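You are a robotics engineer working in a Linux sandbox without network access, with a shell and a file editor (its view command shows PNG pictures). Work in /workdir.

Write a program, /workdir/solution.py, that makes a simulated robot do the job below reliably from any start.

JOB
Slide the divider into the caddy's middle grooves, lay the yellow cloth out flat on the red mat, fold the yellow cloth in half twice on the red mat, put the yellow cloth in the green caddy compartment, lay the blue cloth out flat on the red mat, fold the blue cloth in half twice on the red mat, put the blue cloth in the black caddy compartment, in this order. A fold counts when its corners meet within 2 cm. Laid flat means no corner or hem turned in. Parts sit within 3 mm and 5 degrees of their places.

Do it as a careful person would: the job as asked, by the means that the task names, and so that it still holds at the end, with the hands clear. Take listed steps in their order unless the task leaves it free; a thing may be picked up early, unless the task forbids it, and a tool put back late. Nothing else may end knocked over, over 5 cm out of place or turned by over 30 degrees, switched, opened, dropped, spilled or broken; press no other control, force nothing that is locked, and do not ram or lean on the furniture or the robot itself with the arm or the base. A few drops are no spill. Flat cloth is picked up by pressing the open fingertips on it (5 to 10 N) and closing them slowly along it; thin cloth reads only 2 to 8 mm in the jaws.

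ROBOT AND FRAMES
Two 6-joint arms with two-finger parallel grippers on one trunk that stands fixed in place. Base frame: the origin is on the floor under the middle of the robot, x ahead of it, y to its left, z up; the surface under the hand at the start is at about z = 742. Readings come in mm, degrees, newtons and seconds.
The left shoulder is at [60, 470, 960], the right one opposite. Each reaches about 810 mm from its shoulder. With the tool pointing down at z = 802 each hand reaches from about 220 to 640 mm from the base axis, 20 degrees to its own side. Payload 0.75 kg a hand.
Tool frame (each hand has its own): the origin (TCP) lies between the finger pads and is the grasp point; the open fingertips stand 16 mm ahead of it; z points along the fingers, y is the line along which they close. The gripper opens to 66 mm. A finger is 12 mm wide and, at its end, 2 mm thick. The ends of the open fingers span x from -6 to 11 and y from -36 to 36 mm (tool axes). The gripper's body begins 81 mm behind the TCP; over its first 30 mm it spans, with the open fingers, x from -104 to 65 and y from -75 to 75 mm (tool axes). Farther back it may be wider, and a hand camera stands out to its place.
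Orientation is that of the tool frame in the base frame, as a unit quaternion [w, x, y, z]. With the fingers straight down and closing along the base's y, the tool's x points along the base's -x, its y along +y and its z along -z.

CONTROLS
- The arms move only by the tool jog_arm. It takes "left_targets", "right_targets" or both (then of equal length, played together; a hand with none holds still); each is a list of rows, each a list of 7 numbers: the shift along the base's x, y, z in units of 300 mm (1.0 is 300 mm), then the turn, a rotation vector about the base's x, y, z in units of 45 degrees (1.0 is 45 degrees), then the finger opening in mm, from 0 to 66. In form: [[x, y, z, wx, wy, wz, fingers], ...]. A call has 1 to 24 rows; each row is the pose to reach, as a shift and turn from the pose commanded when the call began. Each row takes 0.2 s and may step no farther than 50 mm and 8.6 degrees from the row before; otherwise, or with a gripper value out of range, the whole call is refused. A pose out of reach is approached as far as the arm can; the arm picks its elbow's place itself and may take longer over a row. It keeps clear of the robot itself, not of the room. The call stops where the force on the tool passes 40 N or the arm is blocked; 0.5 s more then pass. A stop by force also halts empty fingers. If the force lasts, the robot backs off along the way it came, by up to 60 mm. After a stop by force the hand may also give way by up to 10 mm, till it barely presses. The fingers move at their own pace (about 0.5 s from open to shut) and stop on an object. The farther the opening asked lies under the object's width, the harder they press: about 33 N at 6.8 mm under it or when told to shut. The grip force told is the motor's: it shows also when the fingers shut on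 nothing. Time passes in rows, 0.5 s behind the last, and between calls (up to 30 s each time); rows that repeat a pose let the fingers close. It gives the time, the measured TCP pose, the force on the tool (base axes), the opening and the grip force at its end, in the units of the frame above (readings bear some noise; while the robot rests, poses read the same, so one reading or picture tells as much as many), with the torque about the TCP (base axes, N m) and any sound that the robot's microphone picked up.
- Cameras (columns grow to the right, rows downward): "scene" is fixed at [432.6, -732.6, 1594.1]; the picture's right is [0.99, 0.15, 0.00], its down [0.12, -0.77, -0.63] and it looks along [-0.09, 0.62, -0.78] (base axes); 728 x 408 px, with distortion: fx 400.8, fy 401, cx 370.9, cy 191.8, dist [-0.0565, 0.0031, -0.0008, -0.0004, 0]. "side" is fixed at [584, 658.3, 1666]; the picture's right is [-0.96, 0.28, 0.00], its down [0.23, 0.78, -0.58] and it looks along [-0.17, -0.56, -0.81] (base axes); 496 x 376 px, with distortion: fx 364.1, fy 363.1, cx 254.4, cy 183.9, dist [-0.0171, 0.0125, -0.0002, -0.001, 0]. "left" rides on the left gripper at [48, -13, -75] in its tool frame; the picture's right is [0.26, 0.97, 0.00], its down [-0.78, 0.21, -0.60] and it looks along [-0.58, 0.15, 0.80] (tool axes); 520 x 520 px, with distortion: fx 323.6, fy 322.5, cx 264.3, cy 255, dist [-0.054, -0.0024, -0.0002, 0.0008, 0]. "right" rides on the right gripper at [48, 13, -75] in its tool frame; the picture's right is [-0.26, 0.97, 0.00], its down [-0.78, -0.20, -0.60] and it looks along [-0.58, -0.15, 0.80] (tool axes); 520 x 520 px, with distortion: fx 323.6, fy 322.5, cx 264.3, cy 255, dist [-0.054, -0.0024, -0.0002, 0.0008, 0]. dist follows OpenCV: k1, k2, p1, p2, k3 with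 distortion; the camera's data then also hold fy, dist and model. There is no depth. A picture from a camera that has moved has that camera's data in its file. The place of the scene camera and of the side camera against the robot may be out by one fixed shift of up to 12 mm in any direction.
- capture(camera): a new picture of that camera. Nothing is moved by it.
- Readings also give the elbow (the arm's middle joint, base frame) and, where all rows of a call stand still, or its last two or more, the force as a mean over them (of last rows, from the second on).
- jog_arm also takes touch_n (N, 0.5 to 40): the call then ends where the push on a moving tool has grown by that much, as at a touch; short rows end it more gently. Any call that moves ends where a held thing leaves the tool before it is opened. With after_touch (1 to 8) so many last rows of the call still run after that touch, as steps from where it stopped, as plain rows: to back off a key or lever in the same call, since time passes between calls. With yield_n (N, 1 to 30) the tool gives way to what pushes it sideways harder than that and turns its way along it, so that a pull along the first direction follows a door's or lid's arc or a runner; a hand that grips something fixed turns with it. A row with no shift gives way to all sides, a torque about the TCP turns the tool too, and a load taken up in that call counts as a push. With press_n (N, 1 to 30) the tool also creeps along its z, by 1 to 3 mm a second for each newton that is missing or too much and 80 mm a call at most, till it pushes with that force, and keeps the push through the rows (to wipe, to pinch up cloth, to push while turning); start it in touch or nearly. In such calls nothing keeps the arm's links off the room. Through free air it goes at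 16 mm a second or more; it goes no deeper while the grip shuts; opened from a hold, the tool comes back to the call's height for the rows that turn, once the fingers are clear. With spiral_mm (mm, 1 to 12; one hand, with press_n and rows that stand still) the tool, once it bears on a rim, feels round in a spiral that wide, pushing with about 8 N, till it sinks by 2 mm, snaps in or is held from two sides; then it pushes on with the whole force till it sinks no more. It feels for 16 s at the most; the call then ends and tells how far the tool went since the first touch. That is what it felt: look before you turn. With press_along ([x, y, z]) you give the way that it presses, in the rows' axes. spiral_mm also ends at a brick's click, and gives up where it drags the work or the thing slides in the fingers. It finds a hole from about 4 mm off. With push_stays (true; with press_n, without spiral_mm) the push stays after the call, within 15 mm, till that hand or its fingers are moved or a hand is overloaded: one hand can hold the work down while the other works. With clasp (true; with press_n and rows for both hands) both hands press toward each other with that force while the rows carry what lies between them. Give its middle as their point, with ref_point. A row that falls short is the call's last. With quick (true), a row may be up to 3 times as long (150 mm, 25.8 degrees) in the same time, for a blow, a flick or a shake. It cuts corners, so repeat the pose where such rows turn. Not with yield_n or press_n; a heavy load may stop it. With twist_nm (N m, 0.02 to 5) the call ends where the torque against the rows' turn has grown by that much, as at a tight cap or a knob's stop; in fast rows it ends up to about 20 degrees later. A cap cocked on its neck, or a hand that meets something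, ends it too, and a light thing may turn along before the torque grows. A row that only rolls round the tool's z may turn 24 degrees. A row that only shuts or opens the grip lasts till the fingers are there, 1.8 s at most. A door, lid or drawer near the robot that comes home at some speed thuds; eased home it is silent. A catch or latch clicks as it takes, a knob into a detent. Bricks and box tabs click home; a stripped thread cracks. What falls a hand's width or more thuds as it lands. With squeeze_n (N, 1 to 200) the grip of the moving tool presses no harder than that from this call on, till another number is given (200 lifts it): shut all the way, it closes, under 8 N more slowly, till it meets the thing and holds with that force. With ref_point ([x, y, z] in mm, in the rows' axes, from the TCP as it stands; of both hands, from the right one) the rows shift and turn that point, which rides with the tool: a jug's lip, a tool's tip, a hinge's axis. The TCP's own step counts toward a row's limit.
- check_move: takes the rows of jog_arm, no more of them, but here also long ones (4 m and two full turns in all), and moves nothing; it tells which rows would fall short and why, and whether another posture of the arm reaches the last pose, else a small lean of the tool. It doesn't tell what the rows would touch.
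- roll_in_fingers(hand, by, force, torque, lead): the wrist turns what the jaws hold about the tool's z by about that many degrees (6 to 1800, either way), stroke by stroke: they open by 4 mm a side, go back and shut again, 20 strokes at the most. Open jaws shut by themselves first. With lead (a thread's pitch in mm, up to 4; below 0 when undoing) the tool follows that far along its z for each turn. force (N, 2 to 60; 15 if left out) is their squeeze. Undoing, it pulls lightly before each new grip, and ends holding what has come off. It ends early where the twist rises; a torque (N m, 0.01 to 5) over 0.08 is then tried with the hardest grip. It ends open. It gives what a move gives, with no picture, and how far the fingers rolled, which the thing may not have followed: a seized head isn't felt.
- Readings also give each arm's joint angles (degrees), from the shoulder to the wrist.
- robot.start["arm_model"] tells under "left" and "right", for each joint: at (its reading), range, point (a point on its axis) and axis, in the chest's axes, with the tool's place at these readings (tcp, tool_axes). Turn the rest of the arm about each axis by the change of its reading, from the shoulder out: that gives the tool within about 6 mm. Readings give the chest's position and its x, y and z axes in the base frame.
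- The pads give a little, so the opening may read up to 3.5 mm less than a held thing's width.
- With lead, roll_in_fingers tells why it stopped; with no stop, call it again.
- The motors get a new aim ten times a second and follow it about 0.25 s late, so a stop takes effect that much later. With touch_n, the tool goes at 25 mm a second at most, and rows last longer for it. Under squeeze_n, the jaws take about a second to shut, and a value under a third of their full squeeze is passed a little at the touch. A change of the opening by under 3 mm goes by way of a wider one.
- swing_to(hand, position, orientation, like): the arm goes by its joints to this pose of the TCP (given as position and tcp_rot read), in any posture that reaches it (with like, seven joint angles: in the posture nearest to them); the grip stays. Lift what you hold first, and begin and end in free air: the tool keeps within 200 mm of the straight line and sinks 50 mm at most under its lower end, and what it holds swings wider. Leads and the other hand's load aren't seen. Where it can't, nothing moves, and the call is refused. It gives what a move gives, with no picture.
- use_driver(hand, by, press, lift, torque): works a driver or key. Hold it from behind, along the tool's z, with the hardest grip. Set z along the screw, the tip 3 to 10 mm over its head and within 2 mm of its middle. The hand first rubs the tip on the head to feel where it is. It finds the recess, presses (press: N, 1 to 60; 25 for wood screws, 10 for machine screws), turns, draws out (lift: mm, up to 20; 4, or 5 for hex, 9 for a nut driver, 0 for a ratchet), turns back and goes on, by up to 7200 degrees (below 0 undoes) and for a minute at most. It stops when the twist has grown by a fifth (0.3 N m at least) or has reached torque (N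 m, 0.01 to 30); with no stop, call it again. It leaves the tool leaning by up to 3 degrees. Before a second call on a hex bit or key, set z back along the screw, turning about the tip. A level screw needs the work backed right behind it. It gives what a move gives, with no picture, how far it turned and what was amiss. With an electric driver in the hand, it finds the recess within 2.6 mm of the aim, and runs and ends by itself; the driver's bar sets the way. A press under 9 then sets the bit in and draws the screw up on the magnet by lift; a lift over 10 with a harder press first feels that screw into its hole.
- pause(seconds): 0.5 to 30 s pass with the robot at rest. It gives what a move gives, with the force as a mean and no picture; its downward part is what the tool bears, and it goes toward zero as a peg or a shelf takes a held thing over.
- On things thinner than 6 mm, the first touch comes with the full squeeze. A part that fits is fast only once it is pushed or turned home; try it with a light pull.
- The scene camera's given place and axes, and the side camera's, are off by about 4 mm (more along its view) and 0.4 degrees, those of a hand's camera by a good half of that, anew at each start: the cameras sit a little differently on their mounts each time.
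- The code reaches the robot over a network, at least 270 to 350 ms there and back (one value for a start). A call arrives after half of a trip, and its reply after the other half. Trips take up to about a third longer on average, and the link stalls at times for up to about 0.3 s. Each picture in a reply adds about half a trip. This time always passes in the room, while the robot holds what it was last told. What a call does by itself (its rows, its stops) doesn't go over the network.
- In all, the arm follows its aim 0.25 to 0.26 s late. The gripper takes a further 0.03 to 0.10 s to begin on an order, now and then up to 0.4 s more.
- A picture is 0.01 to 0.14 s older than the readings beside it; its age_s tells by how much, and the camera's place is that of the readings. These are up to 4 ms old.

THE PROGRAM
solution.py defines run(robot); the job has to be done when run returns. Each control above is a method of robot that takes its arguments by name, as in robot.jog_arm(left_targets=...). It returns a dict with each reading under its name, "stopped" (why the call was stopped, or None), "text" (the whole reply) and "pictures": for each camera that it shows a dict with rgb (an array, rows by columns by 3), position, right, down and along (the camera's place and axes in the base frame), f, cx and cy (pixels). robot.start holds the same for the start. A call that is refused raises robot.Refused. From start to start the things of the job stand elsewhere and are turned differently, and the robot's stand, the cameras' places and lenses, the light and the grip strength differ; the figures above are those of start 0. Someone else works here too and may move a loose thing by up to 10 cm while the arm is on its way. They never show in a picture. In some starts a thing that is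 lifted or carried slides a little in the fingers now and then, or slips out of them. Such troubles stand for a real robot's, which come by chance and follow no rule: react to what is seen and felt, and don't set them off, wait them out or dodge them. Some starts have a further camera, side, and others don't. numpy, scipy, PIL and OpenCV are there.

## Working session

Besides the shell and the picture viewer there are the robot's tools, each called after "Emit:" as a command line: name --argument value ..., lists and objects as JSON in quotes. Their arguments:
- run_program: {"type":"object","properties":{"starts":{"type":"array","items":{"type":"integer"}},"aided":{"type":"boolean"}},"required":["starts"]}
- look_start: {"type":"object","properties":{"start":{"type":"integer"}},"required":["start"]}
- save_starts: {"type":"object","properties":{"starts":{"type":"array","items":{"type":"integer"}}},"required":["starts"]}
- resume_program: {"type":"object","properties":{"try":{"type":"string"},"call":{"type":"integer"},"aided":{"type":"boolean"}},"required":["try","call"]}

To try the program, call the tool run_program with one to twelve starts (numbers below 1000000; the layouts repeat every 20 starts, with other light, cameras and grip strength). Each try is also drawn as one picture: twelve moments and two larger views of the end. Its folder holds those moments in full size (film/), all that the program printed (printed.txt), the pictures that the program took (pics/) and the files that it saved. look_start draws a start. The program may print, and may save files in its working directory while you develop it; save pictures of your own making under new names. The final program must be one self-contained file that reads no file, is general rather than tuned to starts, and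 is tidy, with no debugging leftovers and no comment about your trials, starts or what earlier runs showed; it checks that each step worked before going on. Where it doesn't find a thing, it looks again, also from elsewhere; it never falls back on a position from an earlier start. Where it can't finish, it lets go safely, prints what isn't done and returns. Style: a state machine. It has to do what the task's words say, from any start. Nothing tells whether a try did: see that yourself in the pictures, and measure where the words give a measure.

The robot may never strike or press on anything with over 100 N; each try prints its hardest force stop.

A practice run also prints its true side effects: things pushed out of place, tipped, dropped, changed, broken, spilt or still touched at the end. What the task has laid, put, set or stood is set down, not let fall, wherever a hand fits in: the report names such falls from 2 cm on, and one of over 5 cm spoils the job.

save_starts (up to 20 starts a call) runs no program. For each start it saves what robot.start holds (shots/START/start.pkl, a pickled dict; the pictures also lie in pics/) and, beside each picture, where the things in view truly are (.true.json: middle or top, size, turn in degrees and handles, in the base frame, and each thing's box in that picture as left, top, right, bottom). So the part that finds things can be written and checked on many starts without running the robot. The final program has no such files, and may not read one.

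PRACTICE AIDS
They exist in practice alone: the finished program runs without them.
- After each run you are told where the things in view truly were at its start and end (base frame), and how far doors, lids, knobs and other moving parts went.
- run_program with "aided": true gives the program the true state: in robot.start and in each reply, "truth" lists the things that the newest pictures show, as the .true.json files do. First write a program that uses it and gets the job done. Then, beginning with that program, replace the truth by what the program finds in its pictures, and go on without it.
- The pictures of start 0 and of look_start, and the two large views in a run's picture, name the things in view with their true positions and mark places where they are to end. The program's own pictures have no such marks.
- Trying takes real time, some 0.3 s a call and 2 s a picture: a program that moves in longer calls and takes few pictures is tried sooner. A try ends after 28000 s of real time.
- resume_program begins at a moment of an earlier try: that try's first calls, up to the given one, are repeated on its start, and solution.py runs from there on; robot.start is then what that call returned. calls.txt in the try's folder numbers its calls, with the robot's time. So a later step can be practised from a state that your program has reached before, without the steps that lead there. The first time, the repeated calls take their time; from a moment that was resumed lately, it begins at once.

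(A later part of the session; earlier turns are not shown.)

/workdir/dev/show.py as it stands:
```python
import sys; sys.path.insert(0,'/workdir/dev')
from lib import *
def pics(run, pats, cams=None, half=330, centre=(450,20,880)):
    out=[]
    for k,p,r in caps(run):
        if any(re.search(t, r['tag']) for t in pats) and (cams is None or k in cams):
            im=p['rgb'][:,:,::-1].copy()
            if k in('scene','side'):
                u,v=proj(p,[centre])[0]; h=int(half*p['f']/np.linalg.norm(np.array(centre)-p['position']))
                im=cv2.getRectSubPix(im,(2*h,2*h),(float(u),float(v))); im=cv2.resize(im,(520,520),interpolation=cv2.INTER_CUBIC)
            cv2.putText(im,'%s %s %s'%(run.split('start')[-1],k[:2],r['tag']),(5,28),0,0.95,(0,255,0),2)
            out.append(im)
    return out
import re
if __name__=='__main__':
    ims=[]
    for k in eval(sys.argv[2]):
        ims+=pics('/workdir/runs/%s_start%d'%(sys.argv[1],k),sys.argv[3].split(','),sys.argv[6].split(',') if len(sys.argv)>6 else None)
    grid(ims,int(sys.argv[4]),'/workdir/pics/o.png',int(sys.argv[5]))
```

View /workdir/pics/o.png

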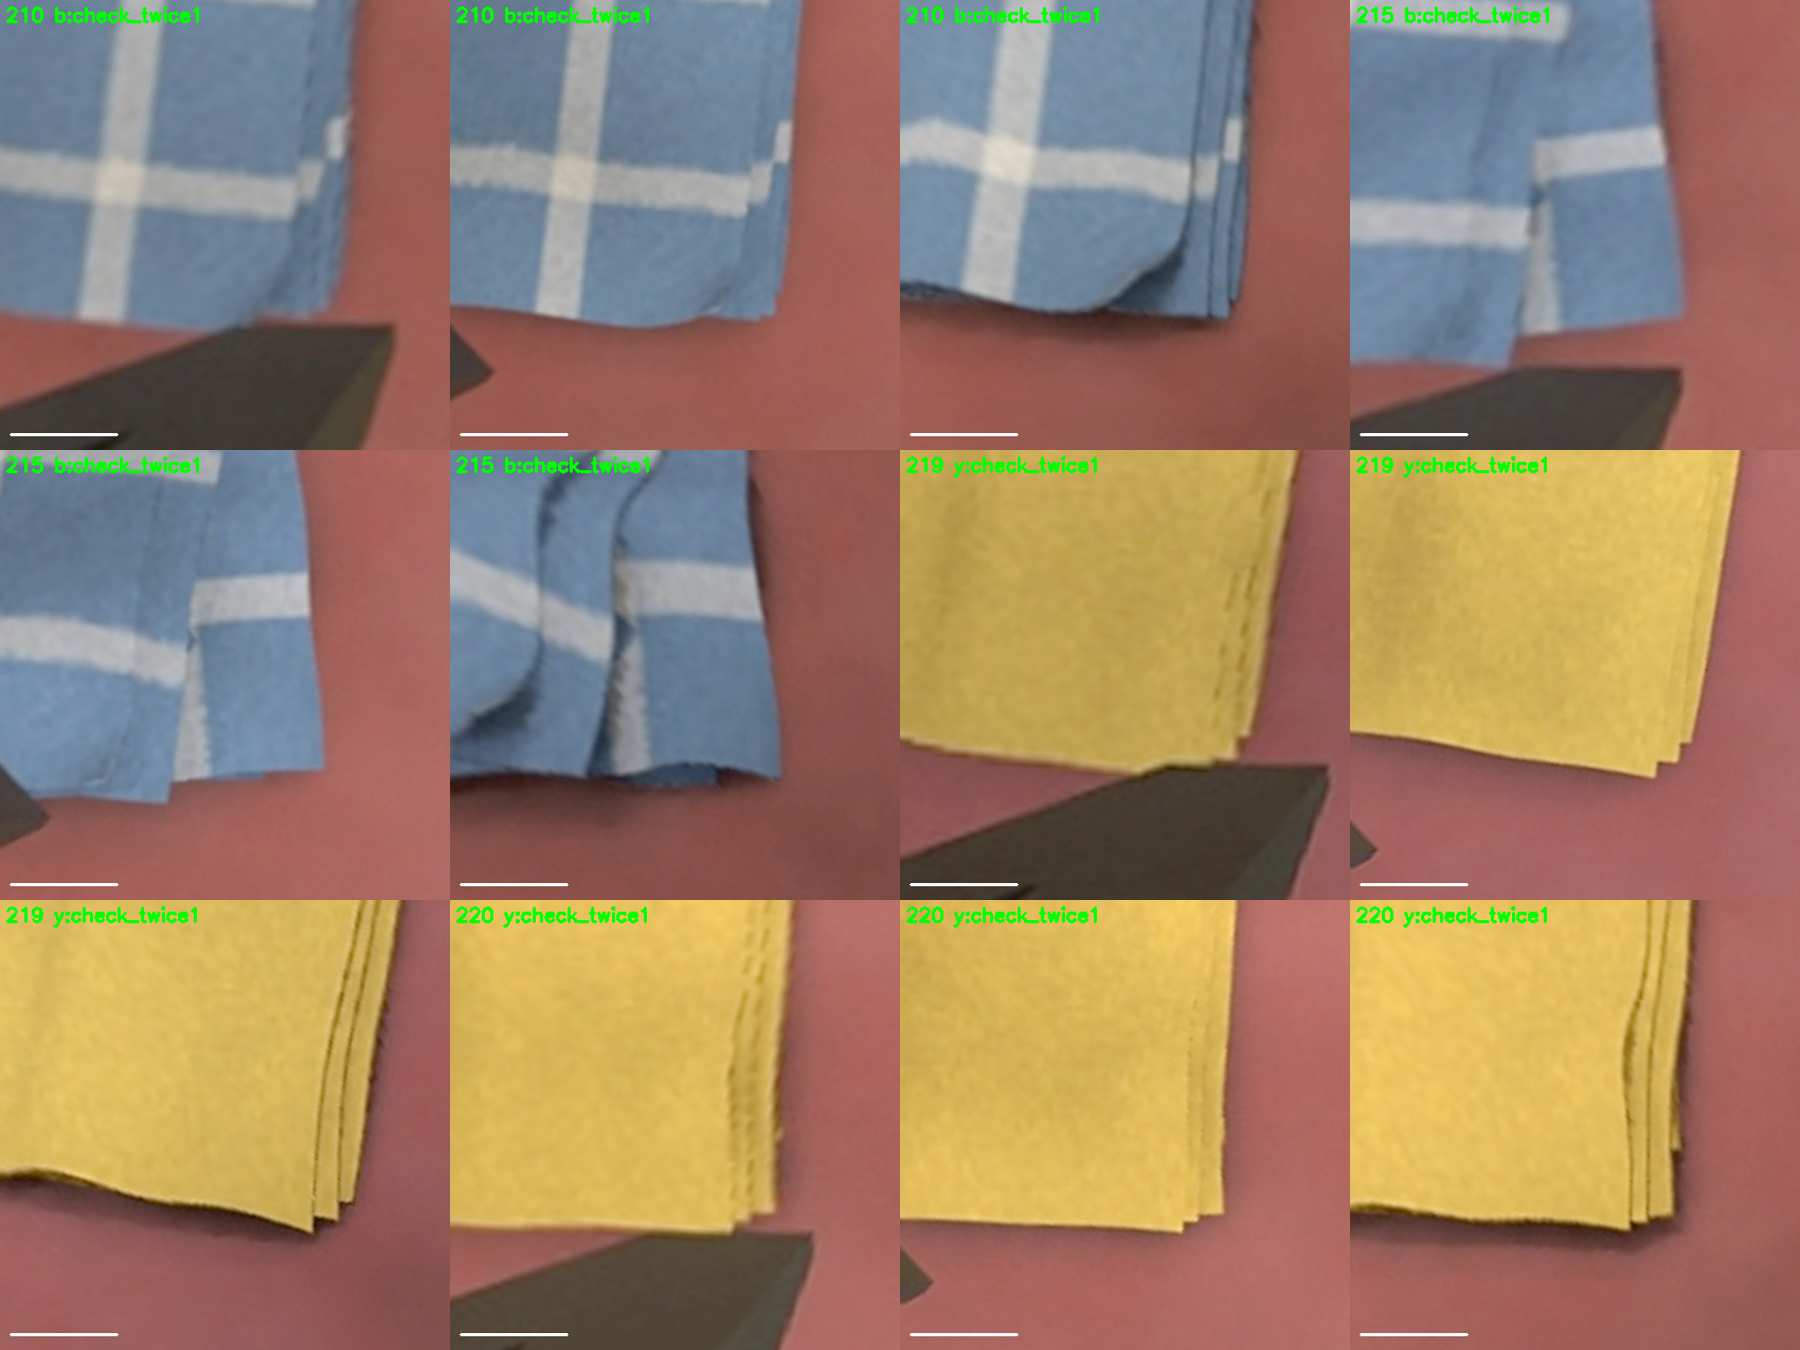

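```bash
cd /workdir/dev; rm -f ../pics/o.png; python3 show.py 029 "[210,219,220]" "stow" 8 300; grep "stow" ../runs/029_start210/trace.txt | cut -c1-260;  grep "stow" ../runs/029_start219/trace.txt | cut -c1-260
```

```text
== d:check1 -> stow_blue t=79 real=103  
== b:check_twice1 -> stow t=431 real=1178 22.9k [149 146 137 147] b[5 4 4 5] 
#216 b:stow1 park t=442.5 n2   | l tip[ 347.1  401.7 1038.1] aim[ 348.3  401.4 1033.3] yaw-45 lean[1. 0.] F[ 1. -1.  3.] o64.9 g0
#217 b:stow1 see_caddy t=445.9 n11   | r tip[ 344.6 -310.6 1070.4] aim[ 346.8 -315.6 1065. ] yaw0 lean[-18.   0.] F[-6. -2. -3.] o64.3 g0
#219 b:stow1 see_caddy t=450.4 n15   | r tip[ 420.9 -428.5 1041.2] aim[ 418.8 -431.8 1044.7] yaw89 lean[ -2. -14.] F[6. 4. 2.] o64.3 g0
#221 b:stow1  t=454.2 n10   | r tip[480.3 -70.5 851.9] aim[482.  -61.9 854.5] yaw84 lean[-6.  4.] F[-8. -9.  0.] o48.7 g0
#223 b:stow1 pinch.pinch.touch_down t=456.8 n4   | r tip[486.8 -28.2 779.3] aim[487.4 -27.2 779.6] yaw84 lean[-2.  9.] F[-10. -10.   1.] o48.7 g0
#224 b:stow1 pinch.pinch.touch_down t=458.3 n3   | r tip[479.5 -28.7 761.3] aim[479.4 -27.5 760.9] yaw84 lean[-4.  8.] F[-8. -8.  2.] o48.7 g0
#225 b:stow1 pinch.pinch.touch_down t=459.8 n3   | r tip[473.8 -26.7 745.2] aim[471.3 -27.9 742. ] yaw84 lean[-4.  7.] F[-6. -6.  4.] o48.8 g0
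#226 b:stow1 pinch.pinch t=463.4 n14   | r tip[458.3 -20.7 745.1] aim[435.5 -15.3 745.1] yaw83 lean[-2.  9.] F[10.  4.  9.] o3.9 g6
#227 b:stow1 pinch.pinch t=465.1 n3   | r tip[457.  -20.8 744.8] aim[458.3 -20.7 745.1] yaw83 lean[-2.  9.] F[ 6. -2.  8.] o1.9 g21
PINCH b:stow1 True [('right', 1.9, 20.7, [-14.2, 7.1, 1.8])]
#229 b:stow1  t=471.0 n22   | r tip[ 499.8 -277.6  916.9] aim[ 524.1 -289.3  936.6] yaw1 lean[-2.  0.] F[ 9.  3. -0.] o1.9 g21
#232 b:stow1  t=475.8 n14   | r tip[ 521.3 -463.3  771.3] aim[ 526.1 -464.9  760.6] yaw-2 lean[ 0. 21.] F[-6.  1.  2.] o1.9 g21
#233 b:stow1 let_go t=478.1 n6   | r tip[ 520.2 -484.5  818.2] aim[ 521.2 -487.2  830.7] yaw-2 lean[-1. 21.] F[-0. -0. -4.] o26.0 g0
== b:stow1 -> check_stowed t=478 real=1269  
#234 b:check_stowed1 check_stowed t=479.4 n2   | r tip[ 522.2 -485.9  877.9] aim[ 520.4 -484.4  877.8] yaw-2 lean[-1. 22.] F[ 0.  0. -4.] o66.0 g0
#235 b:check_stowed1 check_stowed t=483.5 n16   | r tip[ 529.5 -403.6 1035.9] aim[ 525.4 -400.2 1026.6] yaw90 lean[ -1. -12.] F[-9. -2. -4.] o66.0 g0
== b:check_stowed1 -> fetch t=484 real=1274 22.6k [191  69 200  81] b[54  7 25 18] 
#237 b:check_stowed1 closeups t=489.0 n19   | r tip[ 492.7 -293.   860.3] aim[ 491.3 -291.4  854.3] yaw-29 lean[-8.  2.] F[-0. -0.  3.] o66.0 g0
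#239 b:check_stowed1 closeups t=491.5 n5   | r tip[ 458.4 -265.9  832.7] aim[ 461.1 -266.8  842.8] yaw-45 lean[ 11. -12.] F[ 7.  4. -3.] o66.0 g0
== b:check_stowed1 -> done t=492 real=1281  
#241 b:check_stowed1  t=493.4 n2   | l tip[ 347.1  402.4 1032.6] aim[ 348.3  401.4 1033.3] yaw-45 lean[-0.  0.] F[-4.  0. -2.] o64.9 g0
#242 b:check_stowed1  t=497.6 n16   | r tip[ 348.9 -397.8 1036.9] aim[ 348.5 -401.8 1033.6] yaw45 lean[-2.  1.] F[ 2.  2. -2.] o66.0 g0
== d:check1 -> stow_yellow t=79 real=107  
== y:check_twice1 -> stow t=402 real=1181 23.0k [143 147 138 148] b[4 6 5 6] 
#205 y:stow1 park t=413.0 n2   | l tip[ 348.6  401.5 1037.3] aim[ 348.5  401.6 1033.8] yaw-45 lean[1. 0.] F[ 3. -1.  3.] o63.8 g0
#206 y:stow1 see_caddy t=416.4 n12   | r tip[ 389.3 -260.4 1073. ] aim[ 393.1 -265.3 1064.6] yaw0 lean[-18.  -0.] F[-7. -4. -4.] o63.4 g0
#208 y:stow1 see_caddy t=420.8 n15   | r tip[ 467.6 -379.  1036.5] aim[ 465.  -381.9 1044.2] yaw90 lean[ -2. -15.] F[9. 5. 3.] o63.4 g0
#210 y:stow1  t=424.3 n9   | r tip[473.  -75.6 847.9] aim[476.5 -64.8 852.3] yaw80 lean[-5.  7.] F[-10.  -9.  -0.] o48.5 g0
#212 y:stow1 pinch.pinch.touch_down t=427.0 n5   | r tip[489.  -21.1 786.8] aim[485.9 -23.6 779.9] yaw80 lean[-1. 13.] F[-4. -5.  2.] o48.5 g0
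#213 y:stow1 pinch.pinch.touch_down t=428.6 n4   | r tip[477.5 -26.6 760. ] aim[477.8 -24.  760.9] yaw80 lean[-3. 11.] F[-7. -8.  2.] o48.5 g0
#214 y:stow1 pinch.pinch.touch_down t=430.1 n3   | r tip[469.9 -22.  745.9] aim[469.6 -24.6 741.9] yaw81 lean[-3. 10.] F[2. 1. 2.] o48.5 g0
#215 y:stow1 pinch.pinch t=434.3 n14   | r tip[454.8 -14.9 745.2] aim[431.7  -8.2 745.7] yaw79 lean[-1. 12.] F[13.  8.  9.] o3.0 g22
PINCH y:stow1 True [('right', 3.0, 22.1, [-14.4, 9.3, 2.2])]
#217 y:stow1  t=439.9 n21   | r tip[ 327.8 -226.8  922.9] aim[ 354.6 -240.3  936.2] yaw-0 lean[-2.  0.] F[ 5.  5. -1.] o2.9 g22
#220 y:stow1  t=444.7 n14   | r tip[ 355.4 -415.3  769.3] aim[ 354.3 -415.4  760.5] yaw-4 lean[ 1. 21.] F[1. 0. 2.] o2.9 g22
#221 y:stow1 let_go t=447.0 n6   | r tip[ 347.1 -436.4  823.2] aim[ 354.  -438.8  830.5] yaw-3 lean[-0. 21.] F[-0.  1. -4.] o25.6 g0
== y:stow1 -> check_stowed t=447 real=1286  
#222 y:check_stowed1 check_stowed t=448.3 n2   | r tip[ 346.  -436.7  881.4] aim[ 346.3 -435.8  882.4] yaw-4 lean[-1. 21.] F[-0.  1. -3.] o66.1 g0
#223 y:check_stowed1 check_stowed t=452.2 n15   | r tip[ 360.4 -354.3 1027. ] aim[ 354.5 -351.1 1026.1] yaw89 lean[ -1. -13.] F[-4. -3. -3.] o66.1 g0
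== y:check_stowed1 -> done t=452 real=1293 23.2k [147 146 145 146] b[10  9  3  3] 
#225 y:check_stowed1 closeups t=457.3 n18   | r tip[ 292.3 -296.7  862.4] aim[ 288.1 -295.2  854.1] yaw-29 lean[-8.  3.] F[1. 0. 2.] o66.1 g0
#227 y:check_stowed1 closeups t=459.7 n5   | r tip[ 259.2 -268.5  842. ] aim[ 258.3 -270.6  842.6] yaw-45 lean[ 12. -11.] F[1. 0. 2.] o66.1 g0
== y:check_stowed1 -> done t=460 real=1301  
#229 y:check_stowed1  t=461.6 n2   | l tip[ 348.2  402.1 1034.2] aim[ 348.5  401.6 1033.8] yaw-45 lean[0. 0.] F[-1.  1.  0.] o63.8 g0
#230 y:check_stowed1  t=465.6 n15   | r tip[ 341.  -400.2 1028.2] aim[ 348.  -401.6 1033.1] yaw45 lean[-1. -0.] F[-6. -1. -4.] o66.1 g0
```

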